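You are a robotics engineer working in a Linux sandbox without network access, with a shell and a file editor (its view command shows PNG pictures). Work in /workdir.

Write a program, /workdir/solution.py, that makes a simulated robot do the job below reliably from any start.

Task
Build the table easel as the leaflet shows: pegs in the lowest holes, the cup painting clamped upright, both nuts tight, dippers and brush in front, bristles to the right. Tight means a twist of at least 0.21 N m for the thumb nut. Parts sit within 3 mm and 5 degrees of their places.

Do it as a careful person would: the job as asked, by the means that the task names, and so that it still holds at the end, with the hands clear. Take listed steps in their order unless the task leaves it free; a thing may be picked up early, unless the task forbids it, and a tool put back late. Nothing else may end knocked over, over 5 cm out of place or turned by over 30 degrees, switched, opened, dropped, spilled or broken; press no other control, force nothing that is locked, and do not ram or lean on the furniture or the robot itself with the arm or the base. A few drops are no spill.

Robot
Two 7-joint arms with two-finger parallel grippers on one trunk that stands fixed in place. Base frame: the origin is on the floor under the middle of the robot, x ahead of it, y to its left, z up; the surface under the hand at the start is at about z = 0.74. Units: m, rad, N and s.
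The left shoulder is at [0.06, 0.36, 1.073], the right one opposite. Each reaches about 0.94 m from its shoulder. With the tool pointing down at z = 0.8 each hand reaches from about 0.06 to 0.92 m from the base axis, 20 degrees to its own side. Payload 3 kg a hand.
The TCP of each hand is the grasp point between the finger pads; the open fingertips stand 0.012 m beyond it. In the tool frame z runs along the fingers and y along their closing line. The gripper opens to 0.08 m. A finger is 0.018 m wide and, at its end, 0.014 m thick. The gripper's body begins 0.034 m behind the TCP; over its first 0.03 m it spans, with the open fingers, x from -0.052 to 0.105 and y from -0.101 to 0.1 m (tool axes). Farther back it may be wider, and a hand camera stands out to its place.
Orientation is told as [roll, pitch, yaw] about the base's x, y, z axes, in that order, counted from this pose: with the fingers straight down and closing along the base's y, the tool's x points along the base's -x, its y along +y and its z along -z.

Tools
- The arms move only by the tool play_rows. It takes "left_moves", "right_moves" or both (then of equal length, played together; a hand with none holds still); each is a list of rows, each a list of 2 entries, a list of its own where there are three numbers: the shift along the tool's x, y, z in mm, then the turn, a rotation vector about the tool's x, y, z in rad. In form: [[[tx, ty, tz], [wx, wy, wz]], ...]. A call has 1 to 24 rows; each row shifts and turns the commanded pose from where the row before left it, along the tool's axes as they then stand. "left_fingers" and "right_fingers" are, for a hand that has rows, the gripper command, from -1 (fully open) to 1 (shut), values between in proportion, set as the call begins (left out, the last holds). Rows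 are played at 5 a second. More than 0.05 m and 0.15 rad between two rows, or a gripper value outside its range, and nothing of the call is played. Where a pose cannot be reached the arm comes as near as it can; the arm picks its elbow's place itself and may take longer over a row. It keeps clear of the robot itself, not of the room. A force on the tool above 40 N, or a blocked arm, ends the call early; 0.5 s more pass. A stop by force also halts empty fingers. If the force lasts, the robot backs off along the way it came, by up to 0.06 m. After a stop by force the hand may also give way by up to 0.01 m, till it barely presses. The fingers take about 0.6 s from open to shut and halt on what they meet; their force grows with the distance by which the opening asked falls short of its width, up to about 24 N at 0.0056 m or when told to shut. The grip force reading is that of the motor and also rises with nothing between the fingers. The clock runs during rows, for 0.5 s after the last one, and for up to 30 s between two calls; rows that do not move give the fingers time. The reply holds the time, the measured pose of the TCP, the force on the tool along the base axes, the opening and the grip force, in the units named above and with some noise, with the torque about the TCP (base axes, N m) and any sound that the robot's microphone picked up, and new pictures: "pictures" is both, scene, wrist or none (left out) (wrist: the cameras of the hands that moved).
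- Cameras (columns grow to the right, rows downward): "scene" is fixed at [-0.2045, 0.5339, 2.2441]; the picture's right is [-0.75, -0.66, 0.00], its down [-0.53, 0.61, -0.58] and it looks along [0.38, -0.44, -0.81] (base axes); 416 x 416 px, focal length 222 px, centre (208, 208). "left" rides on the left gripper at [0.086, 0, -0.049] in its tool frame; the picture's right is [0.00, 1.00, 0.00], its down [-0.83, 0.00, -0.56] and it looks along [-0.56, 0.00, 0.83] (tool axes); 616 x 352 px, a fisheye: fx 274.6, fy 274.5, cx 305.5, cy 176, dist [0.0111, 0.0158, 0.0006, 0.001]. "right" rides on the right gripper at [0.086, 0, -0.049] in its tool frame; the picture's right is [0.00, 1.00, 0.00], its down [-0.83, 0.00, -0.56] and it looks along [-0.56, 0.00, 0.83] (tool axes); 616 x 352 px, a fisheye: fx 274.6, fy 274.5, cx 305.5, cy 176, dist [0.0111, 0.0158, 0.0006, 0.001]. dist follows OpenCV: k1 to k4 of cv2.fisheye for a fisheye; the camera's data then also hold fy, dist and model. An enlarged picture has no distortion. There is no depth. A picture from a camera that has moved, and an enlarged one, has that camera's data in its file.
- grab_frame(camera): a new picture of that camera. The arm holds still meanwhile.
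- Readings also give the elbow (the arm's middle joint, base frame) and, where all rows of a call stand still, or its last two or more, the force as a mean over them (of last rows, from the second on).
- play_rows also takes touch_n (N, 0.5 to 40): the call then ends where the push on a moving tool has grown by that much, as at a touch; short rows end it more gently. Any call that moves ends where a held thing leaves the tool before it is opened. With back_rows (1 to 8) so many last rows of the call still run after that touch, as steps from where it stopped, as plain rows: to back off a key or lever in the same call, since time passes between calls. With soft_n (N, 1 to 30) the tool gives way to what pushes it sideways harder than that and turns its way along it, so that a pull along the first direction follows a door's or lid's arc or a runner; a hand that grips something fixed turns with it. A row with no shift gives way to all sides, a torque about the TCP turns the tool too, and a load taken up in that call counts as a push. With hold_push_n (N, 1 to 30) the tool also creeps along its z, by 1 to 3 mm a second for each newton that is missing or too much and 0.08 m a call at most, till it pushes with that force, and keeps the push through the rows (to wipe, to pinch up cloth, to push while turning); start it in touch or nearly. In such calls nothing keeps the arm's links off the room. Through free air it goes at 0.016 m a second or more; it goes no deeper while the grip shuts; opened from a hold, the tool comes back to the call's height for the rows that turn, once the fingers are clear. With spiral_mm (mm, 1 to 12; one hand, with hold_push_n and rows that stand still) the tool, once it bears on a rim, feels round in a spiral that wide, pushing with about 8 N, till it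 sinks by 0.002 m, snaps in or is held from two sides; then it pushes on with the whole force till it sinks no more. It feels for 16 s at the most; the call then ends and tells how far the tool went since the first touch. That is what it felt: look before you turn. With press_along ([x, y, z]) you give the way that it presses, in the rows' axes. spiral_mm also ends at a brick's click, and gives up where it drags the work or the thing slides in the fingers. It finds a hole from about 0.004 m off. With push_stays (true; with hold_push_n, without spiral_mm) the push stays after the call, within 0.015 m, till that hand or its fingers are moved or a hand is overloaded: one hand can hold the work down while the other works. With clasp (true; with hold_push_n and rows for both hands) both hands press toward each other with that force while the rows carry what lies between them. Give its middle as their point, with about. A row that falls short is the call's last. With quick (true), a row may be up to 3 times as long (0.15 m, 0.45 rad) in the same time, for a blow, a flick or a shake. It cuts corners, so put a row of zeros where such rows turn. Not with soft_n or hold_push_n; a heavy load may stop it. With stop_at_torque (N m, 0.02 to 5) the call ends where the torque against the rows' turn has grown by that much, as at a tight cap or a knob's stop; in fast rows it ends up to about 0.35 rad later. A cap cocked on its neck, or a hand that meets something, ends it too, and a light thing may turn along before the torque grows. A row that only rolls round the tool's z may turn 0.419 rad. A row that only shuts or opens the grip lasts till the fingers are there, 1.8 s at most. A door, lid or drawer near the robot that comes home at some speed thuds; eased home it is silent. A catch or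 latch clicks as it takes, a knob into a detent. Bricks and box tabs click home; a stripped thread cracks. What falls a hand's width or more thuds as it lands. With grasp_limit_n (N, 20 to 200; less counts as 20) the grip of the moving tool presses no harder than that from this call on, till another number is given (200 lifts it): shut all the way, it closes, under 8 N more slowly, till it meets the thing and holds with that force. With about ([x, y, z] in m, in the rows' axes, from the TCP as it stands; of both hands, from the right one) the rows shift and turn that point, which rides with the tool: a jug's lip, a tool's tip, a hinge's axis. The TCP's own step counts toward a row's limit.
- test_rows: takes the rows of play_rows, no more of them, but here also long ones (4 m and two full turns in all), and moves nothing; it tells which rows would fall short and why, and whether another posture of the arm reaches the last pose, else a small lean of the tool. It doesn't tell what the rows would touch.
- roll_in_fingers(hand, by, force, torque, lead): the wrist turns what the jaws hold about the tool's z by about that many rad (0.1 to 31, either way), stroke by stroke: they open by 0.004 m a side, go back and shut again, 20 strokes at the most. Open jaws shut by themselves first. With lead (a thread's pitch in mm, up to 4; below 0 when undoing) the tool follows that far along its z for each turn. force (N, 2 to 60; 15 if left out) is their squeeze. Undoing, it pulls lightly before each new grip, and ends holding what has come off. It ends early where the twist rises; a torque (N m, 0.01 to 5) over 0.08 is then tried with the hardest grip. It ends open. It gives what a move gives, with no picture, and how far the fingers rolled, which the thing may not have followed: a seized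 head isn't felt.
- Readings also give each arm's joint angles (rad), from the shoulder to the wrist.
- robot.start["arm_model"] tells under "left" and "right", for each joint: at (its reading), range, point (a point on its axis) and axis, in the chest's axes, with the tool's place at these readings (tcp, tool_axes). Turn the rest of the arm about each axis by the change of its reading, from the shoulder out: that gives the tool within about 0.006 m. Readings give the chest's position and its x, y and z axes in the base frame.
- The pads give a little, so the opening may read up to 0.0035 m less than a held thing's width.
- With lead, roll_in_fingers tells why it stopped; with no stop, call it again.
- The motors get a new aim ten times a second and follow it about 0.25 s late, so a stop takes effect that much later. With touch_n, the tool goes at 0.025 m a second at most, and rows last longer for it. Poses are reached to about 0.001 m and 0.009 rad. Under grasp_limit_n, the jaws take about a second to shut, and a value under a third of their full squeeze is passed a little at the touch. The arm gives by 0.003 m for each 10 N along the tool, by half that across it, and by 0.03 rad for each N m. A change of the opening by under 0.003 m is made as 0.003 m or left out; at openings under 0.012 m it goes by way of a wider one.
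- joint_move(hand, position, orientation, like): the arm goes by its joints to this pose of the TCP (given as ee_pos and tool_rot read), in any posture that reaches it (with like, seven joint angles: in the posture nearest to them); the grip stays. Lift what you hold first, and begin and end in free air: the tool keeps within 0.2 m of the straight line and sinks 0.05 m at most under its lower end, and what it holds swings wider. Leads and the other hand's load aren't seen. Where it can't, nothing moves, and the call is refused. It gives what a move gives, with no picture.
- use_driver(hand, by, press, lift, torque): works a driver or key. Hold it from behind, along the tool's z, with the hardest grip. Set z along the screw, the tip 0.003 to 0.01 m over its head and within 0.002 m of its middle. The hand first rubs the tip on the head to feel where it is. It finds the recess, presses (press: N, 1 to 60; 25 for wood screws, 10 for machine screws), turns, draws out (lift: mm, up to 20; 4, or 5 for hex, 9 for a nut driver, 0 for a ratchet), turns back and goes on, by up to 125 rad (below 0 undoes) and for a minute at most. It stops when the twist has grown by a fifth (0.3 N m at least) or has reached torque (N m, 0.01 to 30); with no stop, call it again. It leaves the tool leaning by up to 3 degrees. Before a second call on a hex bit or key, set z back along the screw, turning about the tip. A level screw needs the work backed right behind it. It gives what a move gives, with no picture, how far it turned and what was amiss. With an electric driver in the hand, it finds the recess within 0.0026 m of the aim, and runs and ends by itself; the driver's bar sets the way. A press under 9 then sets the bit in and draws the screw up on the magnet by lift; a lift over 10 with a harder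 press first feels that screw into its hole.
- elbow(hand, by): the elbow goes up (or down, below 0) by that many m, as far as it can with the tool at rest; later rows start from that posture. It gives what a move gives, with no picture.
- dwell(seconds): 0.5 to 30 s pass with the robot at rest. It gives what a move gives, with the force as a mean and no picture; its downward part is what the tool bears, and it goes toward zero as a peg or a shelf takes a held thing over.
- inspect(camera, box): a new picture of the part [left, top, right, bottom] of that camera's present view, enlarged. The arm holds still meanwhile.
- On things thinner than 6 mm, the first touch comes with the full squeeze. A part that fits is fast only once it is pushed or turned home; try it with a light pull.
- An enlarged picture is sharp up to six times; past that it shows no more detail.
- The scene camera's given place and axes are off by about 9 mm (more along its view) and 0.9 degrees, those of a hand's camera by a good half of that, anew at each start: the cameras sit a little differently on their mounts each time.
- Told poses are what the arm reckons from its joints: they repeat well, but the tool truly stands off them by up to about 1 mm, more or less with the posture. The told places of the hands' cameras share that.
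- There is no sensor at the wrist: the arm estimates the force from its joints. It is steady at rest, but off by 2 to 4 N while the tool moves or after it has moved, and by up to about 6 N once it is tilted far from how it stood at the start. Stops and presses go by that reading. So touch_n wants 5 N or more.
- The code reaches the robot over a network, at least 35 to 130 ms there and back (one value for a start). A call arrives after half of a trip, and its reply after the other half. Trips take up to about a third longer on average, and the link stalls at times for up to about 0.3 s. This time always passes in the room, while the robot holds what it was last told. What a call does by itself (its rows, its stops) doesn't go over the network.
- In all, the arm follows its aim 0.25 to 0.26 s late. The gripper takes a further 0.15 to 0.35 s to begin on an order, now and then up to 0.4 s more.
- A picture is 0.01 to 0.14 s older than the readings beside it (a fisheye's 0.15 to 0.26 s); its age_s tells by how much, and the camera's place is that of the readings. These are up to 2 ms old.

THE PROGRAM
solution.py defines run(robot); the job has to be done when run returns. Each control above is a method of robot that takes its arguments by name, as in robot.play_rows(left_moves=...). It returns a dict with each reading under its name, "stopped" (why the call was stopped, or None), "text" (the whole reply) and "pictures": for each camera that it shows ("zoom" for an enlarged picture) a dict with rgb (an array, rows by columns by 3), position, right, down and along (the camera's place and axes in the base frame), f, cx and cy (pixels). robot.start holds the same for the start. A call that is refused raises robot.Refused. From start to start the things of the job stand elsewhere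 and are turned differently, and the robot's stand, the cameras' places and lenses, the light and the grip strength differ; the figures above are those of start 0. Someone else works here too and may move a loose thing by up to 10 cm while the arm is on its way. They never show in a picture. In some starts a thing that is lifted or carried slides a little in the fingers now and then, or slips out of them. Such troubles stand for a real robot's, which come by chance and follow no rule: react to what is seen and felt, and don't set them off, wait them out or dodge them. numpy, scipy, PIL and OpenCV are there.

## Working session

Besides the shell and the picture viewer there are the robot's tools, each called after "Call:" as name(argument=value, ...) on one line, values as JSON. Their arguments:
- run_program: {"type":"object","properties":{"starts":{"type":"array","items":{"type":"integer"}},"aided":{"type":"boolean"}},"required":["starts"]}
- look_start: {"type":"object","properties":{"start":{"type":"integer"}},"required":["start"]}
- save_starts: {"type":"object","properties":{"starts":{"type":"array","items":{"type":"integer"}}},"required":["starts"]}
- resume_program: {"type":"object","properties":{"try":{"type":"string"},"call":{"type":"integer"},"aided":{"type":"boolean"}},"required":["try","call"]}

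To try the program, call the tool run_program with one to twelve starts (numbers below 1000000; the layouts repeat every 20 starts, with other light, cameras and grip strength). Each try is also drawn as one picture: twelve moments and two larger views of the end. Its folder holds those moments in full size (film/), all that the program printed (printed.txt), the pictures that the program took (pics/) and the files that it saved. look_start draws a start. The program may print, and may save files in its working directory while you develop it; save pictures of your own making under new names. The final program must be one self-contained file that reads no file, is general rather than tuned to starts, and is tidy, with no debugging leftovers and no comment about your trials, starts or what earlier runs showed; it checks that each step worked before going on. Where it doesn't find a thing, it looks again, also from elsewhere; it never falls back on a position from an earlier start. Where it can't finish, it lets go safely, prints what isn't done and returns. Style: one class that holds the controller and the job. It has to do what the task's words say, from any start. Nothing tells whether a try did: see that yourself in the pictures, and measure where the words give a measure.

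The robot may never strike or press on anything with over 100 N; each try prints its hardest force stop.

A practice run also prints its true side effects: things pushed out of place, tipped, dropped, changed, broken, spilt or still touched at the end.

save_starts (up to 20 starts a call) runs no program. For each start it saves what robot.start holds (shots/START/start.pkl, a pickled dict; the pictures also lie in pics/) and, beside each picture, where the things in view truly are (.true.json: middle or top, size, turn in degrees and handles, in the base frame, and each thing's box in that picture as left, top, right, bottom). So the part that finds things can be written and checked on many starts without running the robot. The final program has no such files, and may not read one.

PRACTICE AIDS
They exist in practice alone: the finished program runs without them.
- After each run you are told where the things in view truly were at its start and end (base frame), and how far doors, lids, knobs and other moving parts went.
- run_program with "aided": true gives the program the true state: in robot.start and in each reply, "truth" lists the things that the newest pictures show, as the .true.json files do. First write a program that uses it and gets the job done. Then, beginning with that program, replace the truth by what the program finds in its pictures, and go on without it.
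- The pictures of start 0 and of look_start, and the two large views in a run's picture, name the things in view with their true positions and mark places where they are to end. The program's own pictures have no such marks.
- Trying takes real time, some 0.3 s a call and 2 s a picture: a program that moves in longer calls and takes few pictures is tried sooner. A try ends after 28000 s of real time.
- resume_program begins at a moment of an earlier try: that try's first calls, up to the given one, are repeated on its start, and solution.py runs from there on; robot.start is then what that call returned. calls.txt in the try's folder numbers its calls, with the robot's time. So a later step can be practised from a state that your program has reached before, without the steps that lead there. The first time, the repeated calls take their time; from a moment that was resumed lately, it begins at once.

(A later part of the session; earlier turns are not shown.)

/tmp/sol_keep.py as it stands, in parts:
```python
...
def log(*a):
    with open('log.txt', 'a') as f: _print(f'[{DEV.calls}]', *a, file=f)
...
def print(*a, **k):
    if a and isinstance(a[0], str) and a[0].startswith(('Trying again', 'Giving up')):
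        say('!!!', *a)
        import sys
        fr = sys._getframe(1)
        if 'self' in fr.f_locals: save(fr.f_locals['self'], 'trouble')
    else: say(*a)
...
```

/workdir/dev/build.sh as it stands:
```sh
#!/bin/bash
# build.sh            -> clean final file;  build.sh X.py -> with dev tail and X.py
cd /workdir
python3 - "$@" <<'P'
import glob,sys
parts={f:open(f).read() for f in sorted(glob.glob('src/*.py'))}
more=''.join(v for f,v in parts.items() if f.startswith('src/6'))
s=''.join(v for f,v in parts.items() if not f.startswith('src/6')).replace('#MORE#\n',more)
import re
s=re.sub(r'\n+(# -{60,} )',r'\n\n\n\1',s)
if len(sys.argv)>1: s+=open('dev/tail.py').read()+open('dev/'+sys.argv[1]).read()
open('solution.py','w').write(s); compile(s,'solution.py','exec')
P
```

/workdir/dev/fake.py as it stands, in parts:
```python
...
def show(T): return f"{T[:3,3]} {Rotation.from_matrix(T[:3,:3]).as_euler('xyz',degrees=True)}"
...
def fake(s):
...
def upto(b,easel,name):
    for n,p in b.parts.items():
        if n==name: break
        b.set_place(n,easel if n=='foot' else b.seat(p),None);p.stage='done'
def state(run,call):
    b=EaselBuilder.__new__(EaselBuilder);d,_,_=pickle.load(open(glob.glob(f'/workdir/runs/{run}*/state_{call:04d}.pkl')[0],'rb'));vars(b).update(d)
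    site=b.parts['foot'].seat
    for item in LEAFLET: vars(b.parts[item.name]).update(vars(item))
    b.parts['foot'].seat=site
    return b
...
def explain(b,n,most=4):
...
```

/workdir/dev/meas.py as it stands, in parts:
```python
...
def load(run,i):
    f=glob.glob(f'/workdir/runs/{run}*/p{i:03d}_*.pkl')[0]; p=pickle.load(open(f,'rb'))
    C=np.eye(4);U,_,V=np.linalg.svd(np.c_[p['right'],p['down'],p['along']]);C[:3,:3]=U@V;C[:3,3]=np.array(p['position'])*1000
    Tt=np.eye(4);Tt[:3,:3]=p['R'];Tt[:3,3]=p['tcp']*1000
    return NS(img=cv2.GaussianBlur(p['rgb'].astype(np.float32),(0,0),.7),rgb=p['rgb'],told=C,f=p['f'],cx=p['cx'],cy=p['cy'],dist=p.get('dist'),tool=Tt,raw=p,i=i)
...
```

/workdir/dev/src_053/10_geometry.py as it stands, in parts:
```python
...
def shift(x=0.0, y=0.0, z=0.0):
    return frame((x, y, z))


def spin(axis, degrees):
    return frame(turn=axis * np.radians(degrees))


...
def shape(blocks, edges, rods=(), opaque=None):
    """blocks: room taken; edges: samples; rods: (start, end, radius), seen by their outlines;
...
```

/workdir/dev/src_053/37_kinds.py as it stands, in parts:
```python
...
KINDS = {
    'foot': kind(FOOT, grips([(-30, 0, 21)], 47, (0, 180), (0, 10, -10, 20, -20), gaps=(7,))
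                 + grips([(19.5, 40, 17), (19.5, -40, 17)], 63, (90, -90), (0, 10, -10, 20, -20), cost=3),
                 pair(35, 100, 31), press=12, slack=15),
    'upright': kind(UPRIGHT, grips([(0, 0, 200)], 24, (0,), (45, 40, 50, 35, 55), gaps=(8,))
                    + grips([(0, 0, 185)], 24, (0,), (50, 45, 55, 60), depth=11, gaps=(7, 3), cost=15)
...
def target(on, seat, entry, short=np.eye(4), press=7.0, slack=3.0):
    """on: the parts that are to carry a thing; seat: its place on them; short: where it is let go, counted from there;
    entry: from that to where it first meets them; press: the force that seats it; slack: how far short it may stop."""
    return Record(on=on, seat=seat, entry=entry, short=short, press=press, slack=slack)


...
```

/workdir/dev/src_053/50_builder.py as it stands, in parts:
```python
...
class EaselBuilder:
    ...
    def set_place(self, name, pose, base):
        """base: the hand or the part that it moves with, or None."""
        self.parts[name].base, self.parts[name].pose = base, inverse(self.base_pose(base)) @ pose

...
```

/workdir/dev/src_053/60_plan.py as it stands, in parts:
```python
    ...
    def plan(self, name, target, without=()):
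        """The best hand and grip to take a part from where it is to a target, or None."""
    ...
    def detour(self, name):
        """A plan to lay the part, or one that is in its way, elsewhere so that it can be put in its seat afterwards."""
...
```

```bash
cd /workdir; sed -n '160,263p' runs/057_start203/log.txt | grep -E 'fit|detect|found|sought' | cut -c1-150 | head -50;  sed -n '319,338p' runs/057_start203/log.txt | cut -c1-170; sed -n '453,500p' runs/057_start203/log.txt | cut -c1-220
```

```text
[98]    fit v28 UPRIGHT share 0.24 score 0.23 n 403 change [10.86 22.28  7.43  4.5   0.3   1.2 ]
[100]    detect [0.43 0.43 0.41 0.3  0.29 0.28]
[100]    fit v29 UPRIGHT share 0.40 score 0.26 n 335 change [ 0.99 -0.74  6.97 -0.79 -1.34 -0.43]
[100]    fit v29 UPRIGHT share 0.52 score 0.44 n 390 change [-2.95  2.07  4.04 -1.07 -2.57 -3.54]
[100]    detect [0.44 0.4  0.36 0.35 0.32 0.24]
[100]    fit v29 UPRIGHT share 0.43 score 0.34 n 392 change [-0.09 10.61  0.89  3.87  0.03  0.02]
[100]    fit v29 UPRIGHT share 0.43 score 0.35 n 369 change [ 0.88 -1.11  5.69 -0.79 -0.35  0.16]
[100]    detect [0.5  0.49 0.49 0.46 0.46 0.42]
[100]    fit v29 UPRIGHT share 0.52 score 0.44 n 388 change [-16.95   6.48   7.63   2.21   5.88  -1.81]
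[100]    fit v29 UPRIGHT share 0.51 score 0.43 n 401 change [-9.35  3.73  6.99  1.55  3.9  -0.2 ]
[100]    detect [0.49 0.49 0.44 0.43 0.41 0.41]
[100]    fit v29 UPRIGHT share 0.48 score 0.32 n 345 change [ 0.22 22.92  3.17 11.57  0.1  -0.03]
[100]    fit v29 UPRIGHT share 0.50 score 0.49 n 289 change [ 4.85  3.88 10.68  0.46  0.24  0.77]
[100]    detect [0.4  0.38 0.34 0.33 0.3  0.29]
[100]    fit v29 UPRIGHT share 0.29 score 0.19 n 292 change [18.15 -6.44  2.97 -1.38 -9.67 -4.36]
[100]    fit v29 UPRIGHT share 0.38 score 0.35 n 369 change [ 1.84 -1.16  8.96 -1.22 -1.92 -0.66]
[100]    detect [0.45 0.42 0.38 0.38 0.3  0.14]
[100]    fit v29 UPRIGHT share 0.49 score 0.37 n 339 change [-0.07  8.76 -0.18  4.85  0.03  0.05]
[100]    fit v29 UPRIGHT share 0.48 score 0.42 n 337 change [ -0.02 -12.2    2.57  -5.31   0.01   0.03]
[102]    detect [0.38 0.25 0.25 0.24 0.21 0.17]
[102]    fit v30 UPRIGHT share 0.45 score 0.41 n 527 change [-7.38  0.2   5.09  0.08  4.91  0.09]
[102]    fit v30 UPRIGHT share 0.36 score 0.22 n 527 change [-2.97  0.04  0.95  0.02  1.48  0.01]
[102]    detect [0.43 0.35 0.28 0.21]
[102]    fit v30 UPRIGHT share 0.47 score 0.29 n 405 change [ -0.03 -15.71   3.66  -8.     0.02  -0.02]
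[102]    fit v30 UPRIGHT share 0.47 score 0.35 n 405 change [-0.01 -6.78 -2.4  -3.7   0.01  0.06]
[102]    detect [0.39 0.38 0.37 0.36 0.35 0.34]
[102]    fit v30 UPRIGHT share 0.44 score 0.34 n 485 change [ 28.5    0.08  -1.71   0.01 -14.62   0.17]
[102]    fit v30 UPRIGHT share 0.45 score 0.39 n 527 change [ 18.42   0.12   1.95   0.06 -11.09  -0.01]
[102]    detect [0.49 0.44 0.41 0.4  0.37 0.37]
[102]    fit v30 UPRIGHT share 0.50 score 0.41 n 405 change [  0.01 -30.28  -1.6  -14.34  -0.02  -0.1 ]
[102]    fit v30 UPRIGHT share 0.46 score 0.29 n 407 change [ 0.04 11.6   3.55  5.03 -0.02 -0.03]
[102]    detect [0.26 0.25 0.24 0.22 0.19 0.19]
[102]    fit v30 UPRIGHT share 0.36 score 0.21 n 528 change [-5.26  0.02 -0.47  0.    2.66 -0.01]
[102]    fit v30 UPRIGHT share 0.35 score 0.21 n 527 change [ 2.79  0.02  2.78  0.   -2.01 -0.07]
[102]    detect [0.41 0.35 0.33 0.32 0.26 0.2 ]
[102]    fit v30 UPRIGHT share 0.46 score 0.30 n 405 change [-0.08 -9.65  0.82 -4.75  0.03  0.03]
[102]    fit v30 UPRIGHT share 0.47 score 0.27 n 407 change [ 6.96 15.35 -3.03  8.29 -1.21  0.19]
[102] found left upright NOT
[104]    detect [0.39 0.29 0.27 0.25 0.23 0.22]
[104]    fit v31 UPRIGHT share 0.49 score 0.30 n 489 change [ 0.36 -0.83 -0.01  0.1  -0.19  8.07]
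[104]    fit v31 UPRIGHT share 0.33 score 0.21 n 508 change [-4.24  0.47  8.89 -1.28 -1.54 -1.2 ]
[104]    detect [0.75 0.53 0.35 0.31 0.29 0.21]
[104]    fit v31 UPRIGHT share 0.55 score 0.37 n 506 change [ 0.92  1.83  8.63  0.43 -0.24 -0.11]
[104]    fit v31 UPRIGHT share 0.54 score 0.37 n 467 change [-4.06  8.8  -3.44  3.24  1.53  0.26]
[104] found left upright [796.18 350.56 764.  ] [90.    0.    0.42]
[106]    fit v32 UPRIGHT share 0.85 score 0.84 n 236 change [ 0.36  4.03 -3.18  0.59 -0.02 -0.2 ]
[109]    fit v33 UPRIGHT share 0.65 score 0.58 n 518 change [ 0.71 -4.16  2.32 -0.74 -0.19  0.43]
[113]    fit v34 UPRIGHT share 0.84 score 0.79 n 354 change [ 0.99  2.11  0.15  0.63 -0.11  0.25]
[113]    sought left upright loose [796.72 351.04 764.  ] [90.    0.    0.36]
[115]    detect [0.42 0.4  0.38 0.37 0.31 0.26]
[174]    gap [3.93 6.23 2.12] off [-0.48 -0.33 35.77]
[176]    went [(410, -403, 1123), (573, 25, 870)] right tcp [629.  66. 850.] tw -23 lean 0.31 elbow [ 336. -302. 1237.] side -95 q [ 0.05  0.82  0.56  1.95 -0.3  -0.12 -0
[177]    fit v46 UPRIGHT share 0.65 score 0.61 n 133 change [ 1.81  1.82  0.21 -0.   -0.45  0.29]
[177]    fit v46 FOOT share 0.91 score 0.88 n 207 change [ 0.54 -0.49 -0.14 -0.18 -0.03  0.16]
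[177]    obs left upright [663.07 123.27 791.88] [  -0.1    -0.18 -150.93]
[177]    obs foot [681.62  20.46 751.47] [ 0.17 -0.1  29.23]
[177]    gap [0.87 1.42 0.49] off [-0.92 -1.1  36.06]
[180]    went [(573, 25, 870), (526, -77, 1077)] right tcp [ 663.    6. 1077.] tw 12 lean 0.06 elbow [ 257. -234. 1301.] side 1 q [ 0.57  0.54 -0.01  1.27 -0.06  1.37 -0.
[181]    fit v47 UPRIGHT share 0.49 score 0.41 n 267 change [ 0.24  1.81  0.5  -0.82  0.37  0.16]
[181]    fit v47 FOOT share 0.95 score 0.94 n 225 change [ 0.84 -0.57 -0.27 -0.14  0.15  0.05]
[181]    obs left upright [663.17 123.05 791.9 ] [  -0.08   -0.17 -150.94]
[181]    obs foot [681.84  20.52 751.45] [ 0.16 -0.09 29.24]
[181]    gap [0.82 1.35 0.46] off [-1.14 -1.3  36.12]
[184]    went [(663, 6, 1077), (410, -403, 920), (304, 61, 920)] right tcp [383. 199. 910.] tw -131 lean 0.65 elbow [ -59.  -84. 1199.] side 198 q [-0.9  -1.07  1.94  1.9
[185]    fit v48 UPRIGHT share 0.65 score 0.60 n 146 change [ 0.56 -3.23  1.59 -0.57  0.17 -0.17]
[185]    fit v48 FOOT share 0.87 score 0.85 n 242 change [ 1.72  0.59  1.25 -0.24  0.08 -0.1 ]
[185]    obs left upright [663.34 123.67 791.98] [  -0.42   -0.01 -151.03]
[185]    obs foot [681.96  21.01 751.46] [ 0.13 -0.08 29.2 ]
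[185]    gap [0.37 0.35 0.26] off [-1.1  -1.21 36.25]
[185]    INHAND left upright [-1.39 -0.06  1.03 -0.02  0.36  0.04]
[246]    slide left {'touch_n': 6} by [-0.78 -0.15 -8.74] left [ 0.02  0.05 -7.64] F [0.5 1.6 3.6] w 16.0
[247]    slide left {} by [-0.61  1.15  7.36] left [-0.01 -0.25  0.76] F [-0.1  1.1  1.5] w 16.0
[247] !!! Trying again: the left upright stopped 29 mm short.
[247] === STATE trouble robot time 591.3 real 741
[247] PUT left upright
[248]    went [(530, -9, 1037), (410, -403, 1123)] right tcp [ 410. -404. 1123.] tw -38 lean 0.00 elbow [ -64. -345. 1375.] side -1 q [-0.12 -0.65  0.    2.54 -0.    1.25 -0.12] t 593.6 dq 0.01
[250]    >> play_rows stops so far: 1, the hardest at 48 N
[250]    >> play_rows stopped in row 4 (left hand): the force on the tool passed its limit at 48 N (the readings are from after the stop); the commanded pose is now the measured one
[250]    STOP stopped in row 4 (left hand): the force on the tool passed its limit at 48 N (the readings are from after the stop); the commanded pose is now the measured one
[250] !!! Trying again: the left hand did not get there (stopped in row 4 (left hand): the force on the tool passed its limit at 48 N (the readings are from after the stop); the commanded pose is now the measured one).
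[250] === STATE trouble robot time 598.8 real 755
[250] PUT left upright
[251]    >> joint_move stops so far: 2, the hardest at 48 N
[251]    >> joint_move stopped (left hand): the force on the tool passed its limit at 48 N (the readings are from after the stop); the commanded pose is now the measured one
[251]    STOP stopped (left hand): the force on the tool passed its limit at 48 N (the readings are from after the stop); the commanded pose is now the measured one
[251] !!! Giving up: the left hand did not get there (stopped (left hand): the force on the tool passed its limit at 48 N (the readings are from after the stop); the commanded pose is now the measured one). Not done: the
[251] === STATE trouble robot time 600.0 real 758
[251] PUT left upright
[252]    >> joint_move stops so far: 3, the hardest at 48 N
[252]    >> joint_move stopped (left hand): the force on the tool passed its limit at 48 N (the readings are from after the stop); the commanded pose is now the measured one
[252]    STOP stopped (left hand): the force on the tool passed its limit at 48 N (the readings are from after the stop); the commanded pose is now the measured one
[252] !!! Trying again: the left hand did not get there (stopped (left hand): the force on the tool passed its limit at 48 N (the readings are from after the stop); the commanded pose is now the measured one).
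[252] === STATE trouble robot time 601.1 real 760
[252] PUT left upright
[253]    >> joint_move stops so far: 4, the hardest at 52 N
[253]    >> joint_move stopped (left hand): the force on the tool passed its limit at 52 N (the readings are from after the stop); the commanded pose is now the measured one
[253]    STOP stopped (left hand): the force on the tool passed its limit at 52 N (the readings are from after the stop); the commanded pose is now the measured one
[253] !!! Trying again: the left hand did not get there (stopped (left hand): the force on the tool passed its limit at 52 N (the readings are from after the stop); the commanded pose is now the measured one).
[253] === STATE trouble robot time 602.2 real 763
[253] PUT left upright
[254]    >> joint_move stops so far: 5, the hardest at 52 N
[254]    >> joint_move stopped (left hand): the force on the tool passed its limit at 50 N (the readings are from after the stop); the commanded pose is now the measured one
[254]    STOP stopped (left hand): the force on the tool passed its limit at 50 N (the readings are from after the stop); the commanded pose is now the measured one
[254] !!! Trying again: the left hand did not get there (stopped (left hand): the force on the tool passed its limit at 50 N (the readings are from after the stop); the commanded pose is now the measured one).
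[254] === STATE trouble robot time 603.4 real 765
[254] PUT left upright
[255]    >> joint_move stops so far: 6, the hardest at 52 N
[255]    >> joint_move stopped (left hand): the force on the tool passed its limit at 49 N (the readings are from after the stop); the commanded pose is now the measured one
[255]    STOP stopped (left hand): the force on the tool passed its limit at 49 N (the readings are from after the stop); the commanded pose is now the measured one
[255] !!! Trying again: the left hand did not get there (stopped (left hand): the force on the tool passed its limit at 49 N (the readings are from after the stop); the commanded pose is now the measured one).
[255] === STATE trouble robot time 604.4 real 768
[255] PUT left upright
[256]    >> joint_move stops so far: 7, the hardest at 52 N
[256]    >> joint_move stopped (left hand): the force on the tool passed its limit at 51 N (the readings are from after the stop); the commanded pose is now the measured one
[256]    STOP stopped (left hand): the force on the tool passed its limit at 51 N (the readings are from after the stop); the commanded pose is now the measured one
[256] !!! Trying again: the left hand did not get there (stopped (left hand): the force on the tool passed its limit at 51 N (the readings are from after the stop); the commanded pose is now the measured one).
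[256] === STATE trouble robot time 605.5 real 770
[256] PUT left upright
```

```bash
cd /workdir; sed -n '245,262p' runs/057_start203/calls.txt; python3 dev/v.py 057_start203 '[29,30,31,32,33,34,36,37,39,40,41,42]' 4 480; grep -E 'fit v(3[5-9]|4[0-5])' runs/057_start203/log.txt | cut -c1-120
```

```text
245 588.5 s play_rows
246 590.3 s play_rows
247 591.3 s play_rows
248 593.6 s joint_move
249 597.4 s joint_move
250 598.8 s play_rows
251 600.0 s joint_move
252 601.1 s joint_move
253 602.2 s joint_move
254 603.4 s joint_move
255 604.4 s joint_move
256 605.5 s joint_move
257 606.6 s joint_move
258 607.6 s joint_move
259 608.7 s joint_move
[115]    fit v35 UPRIGHT share 0.52 score 0.33 n 507 change [ 5.35  0.25 -7.88  0.12 -3.55 -0.05]
[115]    fit v35 UPRIGHT share 0.45 score 0.37 n 504 change [-7.82 -0.09 -8.25 -0.02  4.04 -0.11]
[115]    fit v35 UPRIGHT share 0.70 score 0.50 n 358 change [ 0.02 -1.53 12.03 -0.53 -0.   -0.03]
[115]    fit v35 UPRIGHT share 0.67 score 0.37 n 369 change [-0.01  0.12 -1.07  0.09 -0.01 -0.01]
[117]    fit v36 UPRIGHT share 0.77 score 0.70 n 410 change [-2.01 -2.82  2.59 -1.56 -0.14 -6.74]
[119]    fit v37 UPRIGHT share 0.74 score 0.70 n 524 change [-0.62  0.21  1.57  0.    0.06 -0.03]
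[121]    fit v38 UPRIGHT share 0.71 score 0.66 n 519 change [ 0.04  1.24  0.66  0.33  0.   -0.03]
[123]    fit v39 UPRIGHT share 0.57 score 0.32 n 386 change [-0.89 -0.3   1.17  0.19  0.14  0.02]
[123]    fit v39 UPRIGHT share 0.50 score 0.28 n 466 change [-8.48 -0.86  1.62 -0.36  3.56 -0.48]
[123]    fit v39 UPRIGHT share 0.76 score 0.41 n 317 change [-0.01 -0.47  0.73 -0.33 -0.    0.04]
[123]    fit v39 UPRIGHT share 0.50 score 0.33 n 407 change [-0.13  0.2   0.63 -0.53  0.04  0.03]
[125]    fit v40 UPRIGHT share 0.65 score 0.55 n 383 change [ 0.87  4.06  2.72  2.23 -0.1   0.92]
[127]    fit v41 UPRIGHT share 0.57 score 0.52 n 517 change [2.3  0.46 1.86 0.57 0.21 3.85]
[129]    fit v42 UPRIGHT share 0.53 score 0.46 n 474 change [ 2.02  0.28  1.5   0.83 -0.55  3.3 ]
[131]    fit v43 CLAMP share 0.89 score 0.80 n 275 change [ 0.78  1.38 -0.26 -0.12 -0.01  0.36]
[147]    fit v44 UPRIGHT share 0.77 score 0.64 n 231 change [-0.61 -1.95 -0.19  0.29  0.05 -0.78]
[165]    fit v45 UPRIGHT share 0.58 score 0.58 n 191 change [ 0.72 -1.86  0.1   0.38 -0.1   0.23]
```

View /tmp/a.png

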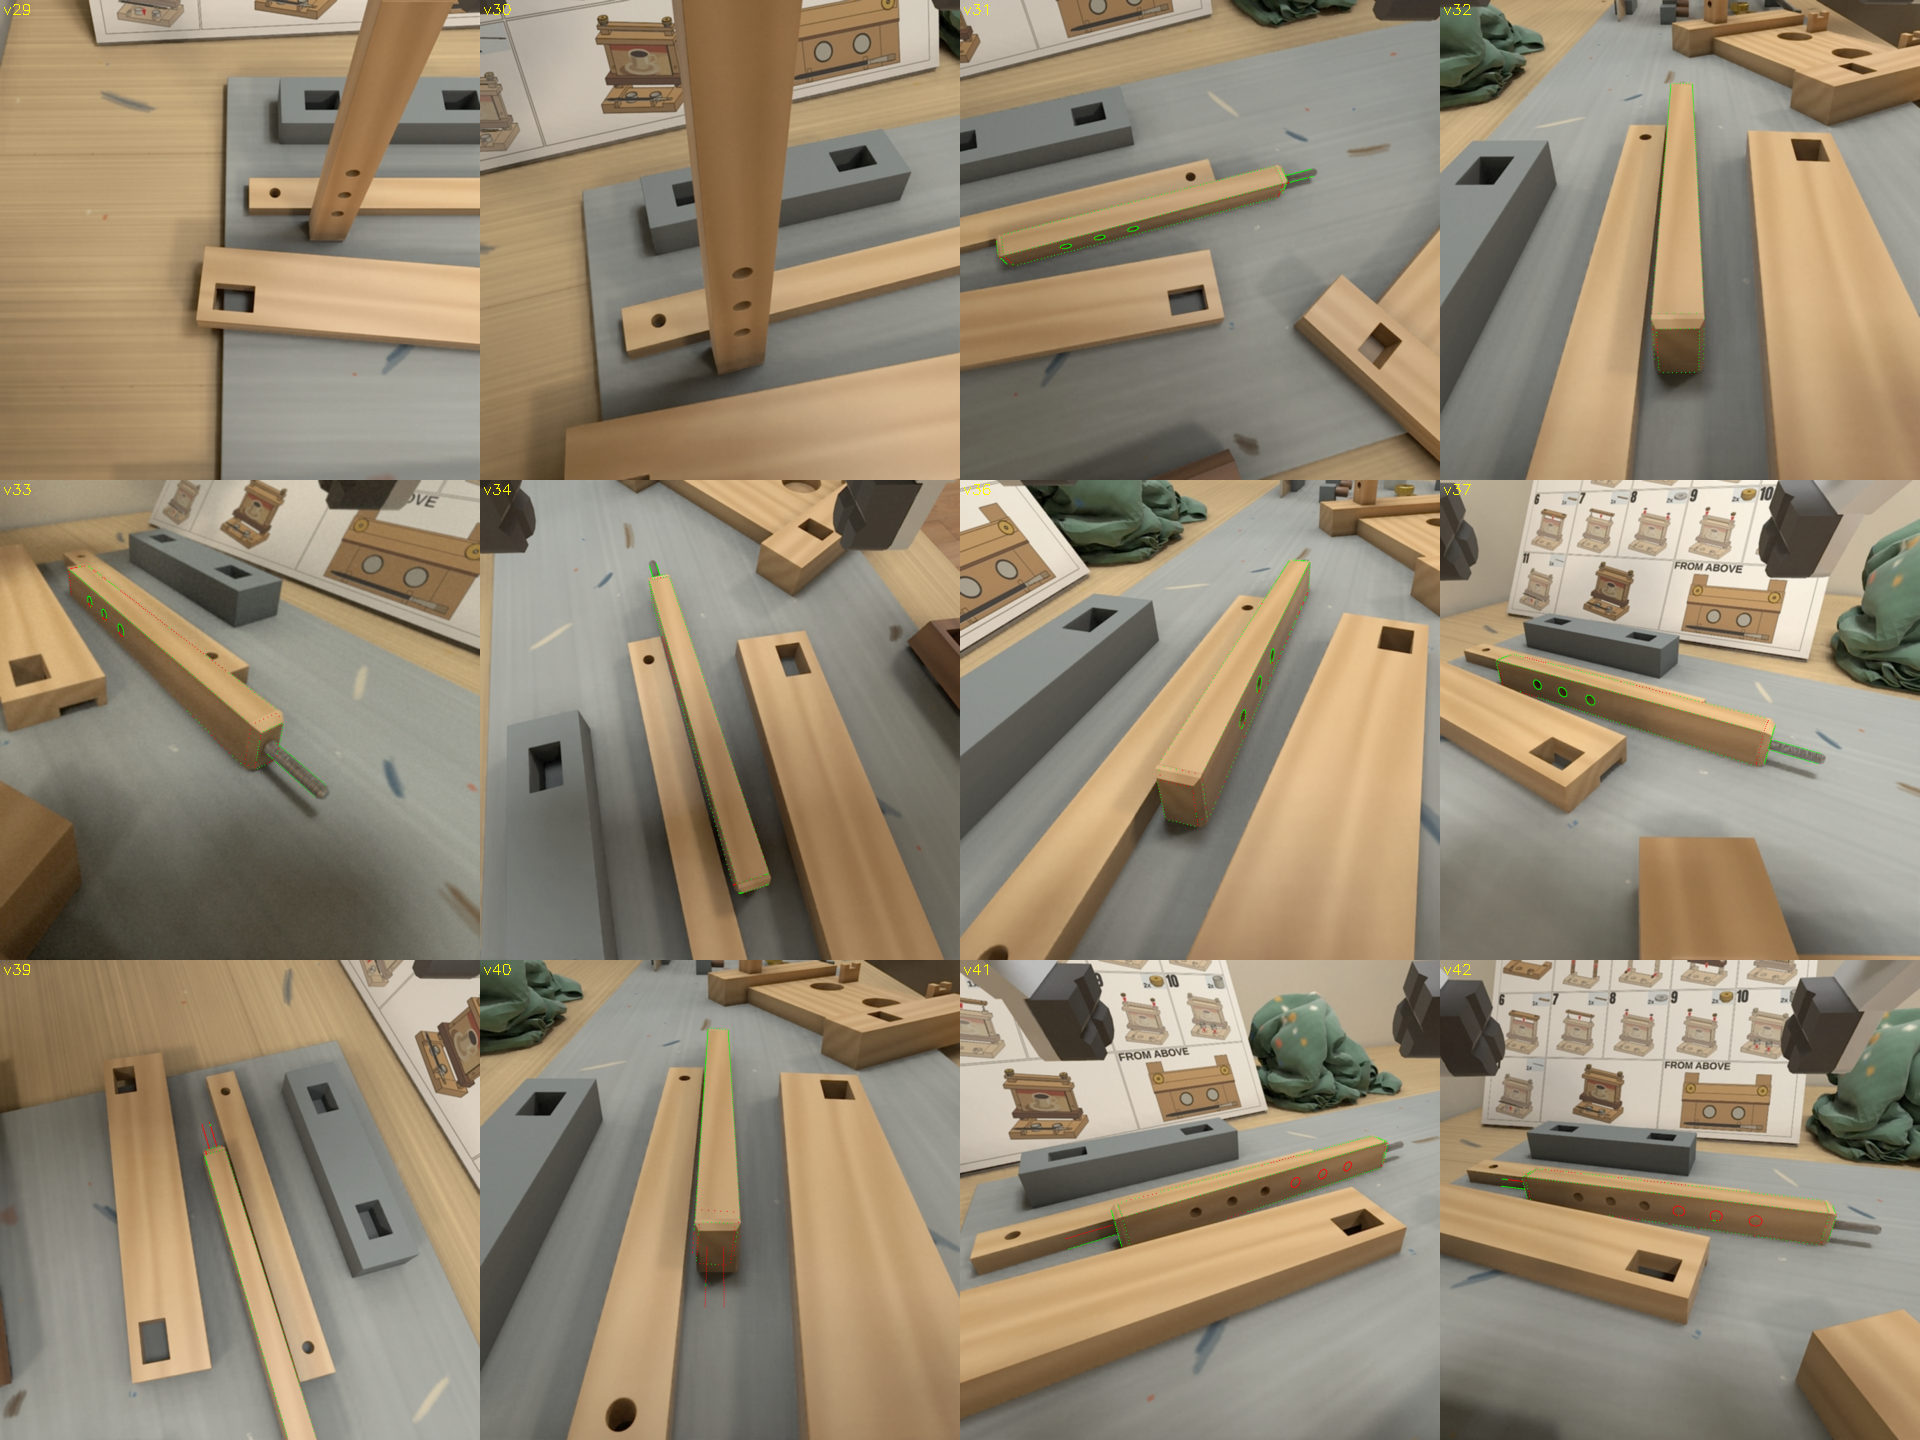

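View /workdir/runs/057_start203/film.png

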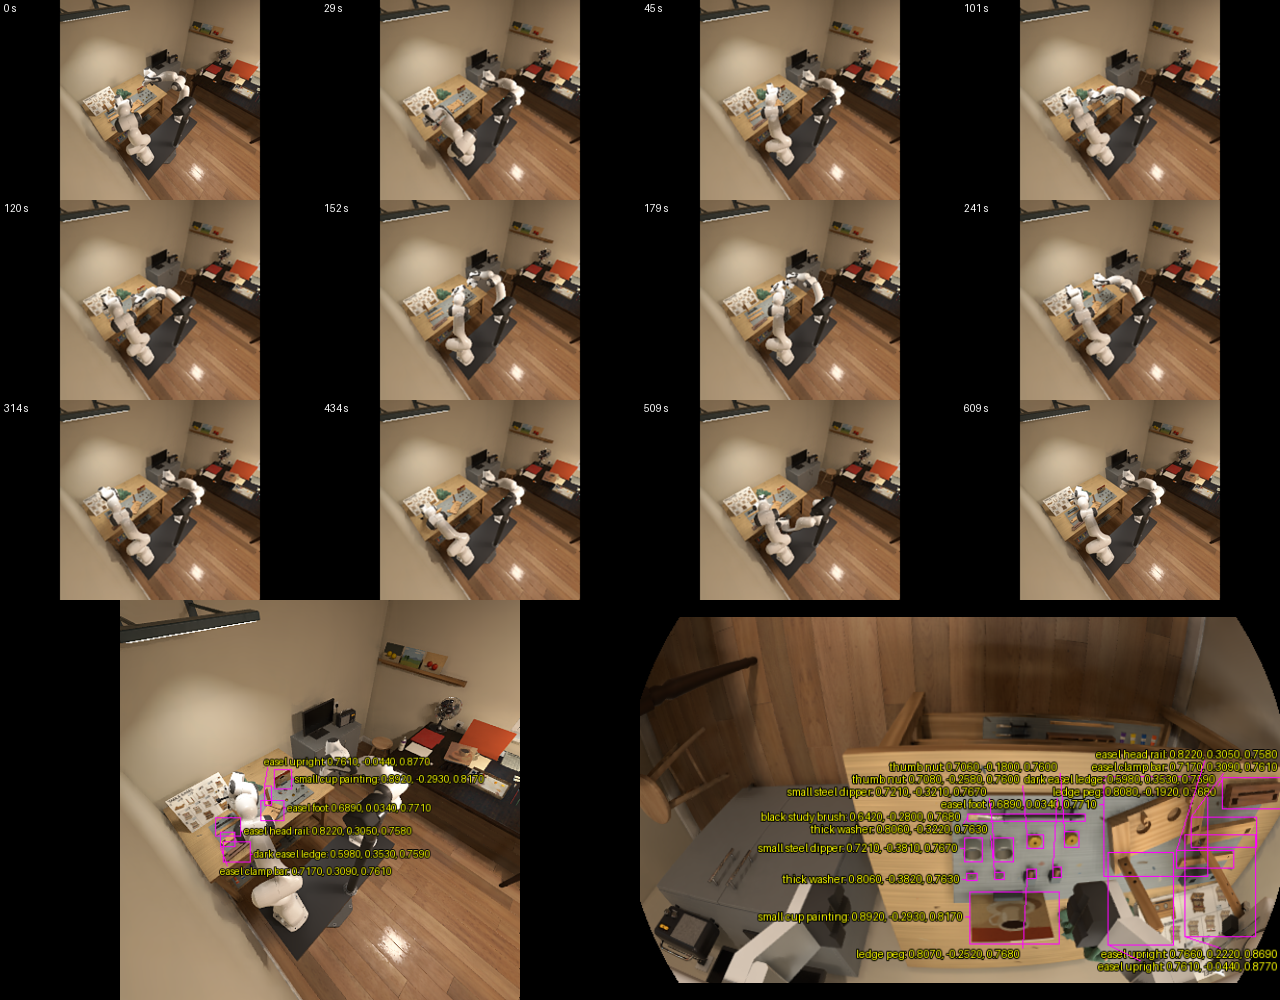

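```bash
cd /workdir; python3 - <<'P'
import glob,re,pickle,os
from types import SimpleNamespace
for f in sorted(glob.glob('runs/*/log.txt')):
    L=open(f).read().split('\n')
    if any('DROP' in l for l in L): continue
    for i,l in enumerate(L):
        if 'slipped out' in l and '!!!' in l:
            n=int(re.match(r'\[(\d+)\]',l).group(1)); p=os.path.dirname(f)+f'/state_{n:04d}.pkl'
            w=None
            try:
                d=pickle.load(open(p,'rb'))[0]; r=d['readings']; w=[(h,r[h+'_width'],r[h+'_grasp_force'],r[h+'_ee_pos']) for h in('left','right') if r[h+'_width']<0.07]
            except Exception as e: w=str(e)[:40]
            print(f[5:19],l[:80],w)
            for k in L[max(0,i-5):i]:
                if 'STOP' not in k: print('        ',k[:170])
P
```

```text
042_start119/l [247] !!! Trying again: the clamp slipped out of the fingers. [('left', 0.0, 0.1, [0.7622, 0.3197, 0.9275])]
         [246]    play left {} to [762.35 318.27 796.5 ] err [-0.25  0.73  0.2 ] [-0.49 -0.24 -1.78] F [-0.4  0.5  0.2] w 48.5
         [246] PUT clamp
         [247]    >> play_rows head pan, tilt: [0.003, 0.679]
         [247]    >> play_rows stopped in row 5 (left hand): the held thing left the tool; the commanded pose is now the measured one
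042_start125/l [284] !!! Trying again: the rail slipped out of the fingers. [('left', 0.0, 26.1, [0.787, 0.3005, 0.97])]
         [282]    fingers left 0 23.099999999999998 34.3 F [ 1.1 -1.3 -1.2]
         [283]    play left {} to [789.53 513.21 796.38] err [-0.33 -0.81  1.02] [-1.79 -0.9  -2.27] F [ 0.2 -1.9 -1.4] w 23.1
         [283] PUT rail
         [284]    >> joint_move stopped (left hand): the held thing left the tool; the commanded pose is now the measured one
042_start129/l [350] !!! Trying again: the right washer slipped out of the fingers. [('right', 0.0, 16.5, [0.7308, -0.0646, 0.9977])]
         [347] PUT right washer
         [348]    went [(653, 203, 1130), (410, 403, 1123)] left tcp [ 410.  404. 1123.] tw 38 lean 0.00 elbow [ -65.  344. 1374.] side -1 q [-0.13 -0.65  0.    2.55  0.    1.24 -
         [350]    >> joint_move heard: thud
         [350]    >> joint_move stopped (right hand): the held thing left the tool; the commanded pose is now the measured one
042_start133/l [187] !!! Trying again: the clamp slipped out of the fingers. [('left', 0.0, 29.8, [0.7209, 0.3602, 0.8698]), ('right', 0.0, 31.2, [0.4102, -0.4032, 1.1234])]
         [186]    play left {} to [721.34 359.53 806.96] err [-0.64  0.47  0.04] [ 0.41 -1.86 -5.29] F [ 0.5  0.1 -1.5] w 38.2
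         [186] !!! Trying again: the left hand did not get there (stopped in row 9 (left hand): the held thing left the tool; the commanded pose is now the measured one).
         [186] === STATE trouble robot time 363.3 real 611
         [186] PUT clamp
047_start160/l [278] !!! Trying again: the rail slipped out of the fingers. [('left', 0.0, 25.4, [0.8097, 0.4006, 0.7963])]
         [277]    >> play_rows head pan, tilt: [0.227, 0.929]
         [277]    fingers left 0 23.099999999999998 33.1 F [-2.3  1.2  2.2]
         [278]    >> play_rows head pan, tilt: [0.227, 0.929]
         [278]    >> play_rows stopped in row 9 (left hand): the held thing left the tool; the commanded pose is now the measured one
047_start167/l [497] !!! Trying again: the left dipper slipped out of the fingers. [('right', 0.0, 33.5, [0.6655, -0.1886, 0.8405])]
         [496]    >> joint_move head pan, tilt: [0.099, 0.731]
         [496]    went [(607, 179, 877), (410, 403, 1123)] left tcp [ 410.  403. 1123.] tw 38 lean 0.00 elbow [ -65.  344. 1374.] side -0 q [-0.13 -0.65  0.    2.55  0.    1.24 -0
         [497]    >> joint_move head pan, tilt: [0.099, 0.731]
         [497]    >> joint_move stopped (right hand): the held thing left the tool; the commanded pose is now the measured one
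057_start203/l [95] !!! Trying again: the left upright slipped out of the fingers. [('left', 0.0057, 41.4, [0.8877, 0.3678, 0.9919])]
         [92]    play left {'left_fingers': 0.0} to [870.47 367.22 980.55] err [-0.37  0.68 -0.45] [ 4.02  1.75 -5.41] F [-1.9  0.   1.1] w 39.9
         [93]    play left {'touch_n': 7} to [887.88 367.12 956.11] err [-0.28  0.28  0.29] [ 4.02  1.75 -5.41] F [-0.3 -0.4  0.4] w 39.9
         [94]    fingers left 0 23.900000000000002 41.1 F [-0.4 -0.5  0.3]
         [95]    >> play_rows stopped in row 11 (left hand): the held thing left the tool; the commanded pose is now the measured one
```

```bash
cd /workdir; python3 - <<'P'
import cv2,numpy as np,glob
names=sorted(glob.glob('runs/053_start203/pics/*_zoom.png'))[-12:]
ims=[]
for n in names:
    im=cv2.rotate(cv2.imread(n),cv2.ROTATE_180);k=min(400/im.shape[1],330/im.shape[0]);im=cv2.resize(im,None,fx=k,fy=k,interpolation=cv2.INTER_AREA)
    c=np.zeros((330,400,3),np.uint8);c[:im.shape[0],:im.shape[1]]=im;cv2.putText(c,n[-12:-4],(5,20),0,.6,(0,255,255),2);ims.append(c)
cv2.imwrite('/tmp/a.png',np.vstack([np.hstack(ims[i:i+4]) for i in range(0,12,4)]))
P
cat > /tmp/w1.py <<'P'
exec(open('/workdir/dev/fake.py').read())
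b=state('057_start203',113)
explain(b,'left upright',5); explain(b,'rail',2)
b=fake(3); upto(b,shift(682,21,752)@spin(Z,29),'right dipper')
for a in b.arms.values(): pass
b.set_place('left dipper',shift(722,-321,752),None)
for yaw in (29,119,209,299):
    b.set_place('right dipper',shift(704,-270,752)@spin(Z,yaw)@KINDS['dipper'].rests[1],None)
    t=time.time()
    try: p=b.plan('right dipper',b.parts['right dipper']) or b.detour('right dipper'); print(yaw,p.name,p.hand,p.cost,show(p.target.seat),time.time()-t)
    except RuntimeError as e: print(yaw,e,time.time()-t); explain(b,'right dipper',3); explain(b,'left dipper',2)
P
python3 /tmp/w1.py
```

```text
left upright [796.72 351.04 764.  ] [90.    0.    0.36] x [1.   0.01 0.  ] z [ 0.01 -1.    0.  ] tray [-104.21  642.     12.  ]
  left w16 o30 d7 dir [-0.    0.5  -0.87] take inf give inf strain 1.23 [(7.1, 'body1', 'foot')]
  left w16 o22 d7 dir [-0.    0.5  -0.87] take inf give inf strain 1.23 [(7.1, 'body1', 'foot')]
  left w16 o30 d7 dir [-0.    0.57 -0.82] take inf give 5 strain 1.40 [(2.7, 'fing', 'tray'), (2.7, 'fing', 'tray'), (3.6, 'body1', 'foot'), (4.8, 'disc', 'right upright')]
  left w16 o22 d7 dir [-0.    0.57 -0.82] take inf give 5 strain 1.40 [(2.7, 'fing', 'tray'), (2.7, 'fing', 'tray'), (3.6, 'body1', 'foot'), (4.8, 'disc', 'right upright')]
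  left w16 o30 d7.5 dir [-0.  0. -1.] take inf give inf strain 0.78 [(-4.5, 'fing', 'rail')]
  right w16 o30 d7 dir [-0.    0.5  -0.87] take inf give inf strain 2.47 [(-9.3, 'wrist2', 'right upright'), (7.1, 'body1', 'foot')]
  right w16 o22 d7 dir [-0.    0.5  -0.87] take inf give inf strain 2.47 [(-9.3, 'wrist2', 'right upright'), (7.1, 'body1', 'foot')]
  right w16 o30 d7 dir [-0.    0.57 -0.82] take inf give inf strain 2.40 [(-23.5, 'wrist2', 'right upright'), (2.7, 'fing', 'tray'), (2.7, 'fing', 'tray'), (3.6, 'body1', 'foot')]
  right w16 o22 d7 dir [-0.    0.57 -0.82] take inf give inf strain 2.40 [(-23.5, 'wrist2', 'right upright'), (2.7, 'fing', 'tray'), (2.7, 'fing', 'tray'), (3.6, 'body1', 'foot')]
  right w16 o30 d7 dir [-0.    0.64 -0.77] take inf give inf strain 2.36 [(-36.8, 'wrist2', 'right upright'), (-5.6, 'wrist1', 'right upright'), (-0.0, 'body1', 'foot'), (2.4, 'fing', 'tray')]
rail [822.63 304.82 752.  ] [ 0.    0.   -0.71] x [ 1.   -0.01  0.  ] z [0. 0. 1.] tray [-77.61 596.17   0.  ]
  left w24 o30 d0.0 dir [-0. -0. -1.] take inf give inf strain 0.47 [(-11.0, 'fing', 'left upright'), (-1.5, 'fing', 'left upright'), (2.5, 'fing', 'tray'), (2.5, 'fing', 'tray')]
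  left w24 o30 d0.0 dir [ 0.  0. -1.] take inf give inf strain 0.47 [(-11.0, 'fing', 'left upright'), (-1.5, 'fing', 'left upright'), (2.5, 'fing', 'tray'), (2.5, 'fing', 'tray')]
  right w24 o30 d0.0 dir [ 0.    0.34 -0.94] take inf give inf strain 4.42 [(-12.1, 'fing', 'left upright'), (-2.1, 'fing', 'left upright')]
  right w24 o30 d0.0 dir [ 0.    0.34 -0.94] take inf give inf strain 4.42 [(-12.1, 'fing', 'left upright'), (-2.1, 'fing', 'left upright'), (6.6, 'camera', 'left upright')]
29 no hand can bring the right dipper to its seat 17.776405334472656
right dipper [ 696.73 -256.88  770.  ] [90.  0. 29.] x [0.87 0.48 0.  ] z [ 0.48 -0.87  0.  ] tray [-194.87   32.72   18.  ]
  left w36 o42 d5 dir [ 0.38 -0.18 -0.91] take inf give inf strain 1.89 [(-0.4, 'fing', 'tray')]
  left w36 o42 d5 dir [ 0.38 -0.18 -0.91] take inf give inf strain 1.89 [(-0.4, 'fing', 'tray')]
  left w36 o46 d5 dir [ 0.17 -0.3  -0.94] take inf give inf strain 2.09 []
  right w36 o46 d5 dir [-0.23 -0.13 -0.97] take 0 give inf strain 0.00 [(1.7, 'fing', 'tray'), (6.5, 'body1', 'tray')]
  right w36 o42 d5 dir [-0.23 -0.13 -0.97] take 0 give inf strain 0.00 [(2.2, 'fing', 'tray'), (6.5, 'body1', 'tray')]
  right w36 o46 d5 dir [-0.23 -0.13 -0.97] take 1 give inf strain 0.00 [(1.7, 'fing', 'tray'), (6.5, 'body1', 'tray')]
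left dipper [ 722. -321.  752.] [0. 0. 0.] x [1. 0. 0.] z [0. 0. 1.] tray [-168.49  -30.95    0.  ]
  left w36 o46 d5 dir [ 0.35 -0.61 -0.71] take inf give 11 strain 2.29 [(-4.0, 'camera', 'tray'), (-0.3, 'camera', 'brush'), (1.7, 'body1', 'right dipper'), (7.0, 'camera', 'room')]
  left w36 o42 d5 dir [ 0.35 -0.61 -0.71] take inf give 11 strain 2.29 [(-4.0, 'camera', 'tray'), (-0.3, 'camera', 'brush'), (1.7, 'body1', 'right dipper'), (7.0, 'camera', 'room')]
  right w36 o46 d5 dir [ 0.17  0.3  -0.94] take 0 give 0 strain 0.01 [(1.2, 'fing', 'right dipper')]
  right w36 o42 d5 dir [ 0.24  0.24 -0.94] take 0 give 0 strain 0.00 [(1.7, 'fing', 'right dipper')]
119 no hand can bring the right dipper to its seat 19.726903676986694
right dipper [ 690.88 -277.27  770.  ] [ 90.   0. 119.] x [-0.48  0.87  0.  ] z [0.87 0.48 0.  ] tray [-200.36   12.23   18.  ]
  left w30 o40 d5 dir [ 0.34 -0.62 -0.71] take inf give inf strain 1.39 [(3.7, 'blackbox', 'brush'), (9.7, 'body1', 'brush')]
  left w30 o36 d5 dir [ 0.34 -0.62 -0.71] take inf give inf strain 1.39 [(3.7, 'blackbox', 'brush'), (9.7, 'body1', 'brush')]
  left w30 o40 d5 dir [ 0.34 -0.62 -0.71] take inf give inf strain 1.39 [(3.7, 'blackbox', 'brush'), (9.7, 'body1', 'brush')]
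  right w30 o40 d5 dir [ 0.13 -0.23 -0.97] take 0 give inf strain 0.00 []
  right w30 o36 d5 dir [ 0.13 -0.23 -0.97] take 0 give inf strain 0.00 []
  right w30 o40 d5 dir [-0.  0. -1.] take 1 give inf strain 0.00 []
left dipper [ 722. -321.  752.] [0. 0. 0.] x [1. 0. 0.] z [0. 0. 1.] tray [-168.49  -30.95    0.  ]
  left w36 o46 d5 dir [ 0.35 -0.61 -0.71] take inf give 11 strain 2.29 [(-4.0, 'camera', 'tray'), (-0.3, 'camera', 'brush'), (1.7, 'body1', 'right dipper'), (7.0, 'camera', 'room')]
  left w36 o42 d5 dir [ 0.35 -0.61 -0.71] take inf give 11 strain 2.29 [(-4.0, 'camera', 'tray'), (-0.3, 'camera', 'brush'), (1.7, 'body1', 'right dipper'), (7.0, 'camera', 'room')]
  right w36 o46 d5 dir [ 0.17  0.3  -0.94] take 0 give 0 strain 0.01 [(2.2, 'fing', 'right dipper')]
  right w36 o42 d5 dir [ 0.17  0.3  -0.94] take 0 give 0 strain 0.01 [(2.2, 'fing', 'right dipper')]
209 no hand can bring the right dipper to its seat 20.332707166671753
right dipper [ 711.27 -283.12  770.  ] [  90.    0. -151.] x [-0.87 -0.48  0.  ] z [-0.48  0.87  0.  ] tray [-179.87    6.74   18.  ]
  left w36 o46 d5 dir [ 0.34 -0.62 -0.71] take inf give 10 strain 1.20 [(-0.8, 'blackbox', 'brush'), (5.2, 'blackbox', 'tray'), (9.7, 'body1', 'brush')]
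  left w36 o42 d5 dir [ 0.34 -0.62 -0.71] take inf give 10 strain 1.20 [(-0.8, 'blackbox', 'brush'), (5.2, 'blackbox', 'tray'), (9.7, 'body1', 'brush')]
  left w36 o42 d5 dir [ 0.38 -0.18 -0.91] take inf give inf strain 1.89 [(-0.4, 'fing', 'tray')]
  right w36 o46 d5 dir [ 0.23  0.13 -0.97] take 1 give inf strain 0.00 [(1.7, 'fing', 'tray')]
  right w36 o42 d5 dir [ 0.23  0.13 -0.97] take 1 give inf strain 0.00 [(2.2, 'fing', 'tray')]
  right w36 o46 d5 dir [ 0.23  0.13 -0.97] take 0 give inf strain 0.00 [(1.7, 'fing', 'tray')]
left dipper [ 722. -321.  752.] [0. 0. 0.] x [1. 0. 0.] z [0. 0. 1.] tray [-168.49  -30.95    0.  ]
  left w36 o46 d5 dir [ 0.35 -0.61 -0.71] take inf give 11 strain 2.29 [(-4.0, 'camera', 'tray'), (-0.3, 'camera', 'brush'), (1.7, 'body1', 'right dipper'), (7.0, 'camera', 'room')]
  left w36 o42 d5 dir [ 0.35 -0.61 -0.71] take inf give 11 strain 2.29 [(-4.0, 'camera', 'tray'), (-0.3, 'camera', 'brush'), (1.7, 'body1', 'right dipper'), (7.0, 'camera', 'room')]
  right w36 o46 d5 dir [ 0.17  0.3  -0.94] take 0 give 0 strain 0.01 [(1.2, 'fing', 'right dipper')]
  right w36 o42 d5 dir [ 0.24  0.24 -0.94] take 0 give 0 strain 0.00 [(1.7, 'fing', 'right dipper')]
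299 no hand can bring the right dipper to its seat 21.70012664794922
right dipper [ 717.12 -262.73  770.  ] [ 90.   0. -61.] x [ 0.48 -0.87  0.  ] z [-0.87 -0.48  0.  ] tray [-174.38   27.23   18.  ]
  left w30 o40 d5 dir [ 0.34 -0.62 -0.71] take inf give inf strain 1.39 [(3.7, 'blackbox', 'brush'), (9.7, 'body1', 'brush')]
  left w30 o36 d5 dir [ 0.34 -0.62 -0.71] take inf give inf strain 1.39 [(3.7, 'blackbox', 'brush'), (9.7, 'body1', 'brush')]
  left w30 o40 d5 dir [ 0.34 -0.62 -0.71] take inf give inf strain 1.39 [(3.7, 'blackbox', 'brush'), (9.7, 'body1', 'brush')]
  right w30 o40 d5 dir [-0.24  0.44 -0.87] take 1 give inf strain 0.30 []
  right w30 o36 d5 dir [-0.24  0.44 -0.87] take 1 give inf strain 0.30 []
  right w30 o40 d5 dir [ 0. -0. -1.] take 0 give inf strain 0.00 []
left dipper [ 722. -321.  752.] [0. 0. 0.] x [1. 0. 0.] z [0. 0. 1.] tray [-168.49  -30.95    0.  ]
  left w36 o46 d5 dir [ 0.35 -0.61 -0.71] take inf give 11 strain 2.29 [(-4.0, 'camera', 'tray'), (-0.3, 'camera', 'brush'), (1.7, 'body1', 'right dipper'), (7.0, 'camera', 'room')]
  left w36 o42 d5 dir [ 0.35 -0.61 -0.71] take inf give 11 strain 2.29 [(-4.0, 'camera', 'tray'), (-0.3, 'camera', 'brush'), (1.7, 'body1', 'right dipper'), (7.0, 'camera', 'room')]
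  right w36 o46 d5 dir [ 0.17  0.3  -0.94] take 0 give 0 strain 0.01 [(2.2, 'fing', 'right dipper')]
  right w36 o42 d5 dir [ 0.17  0.3  -0.94] take 0 give 0 strain 0.01 [(2.2, 'fing', 'right dipper')]
```

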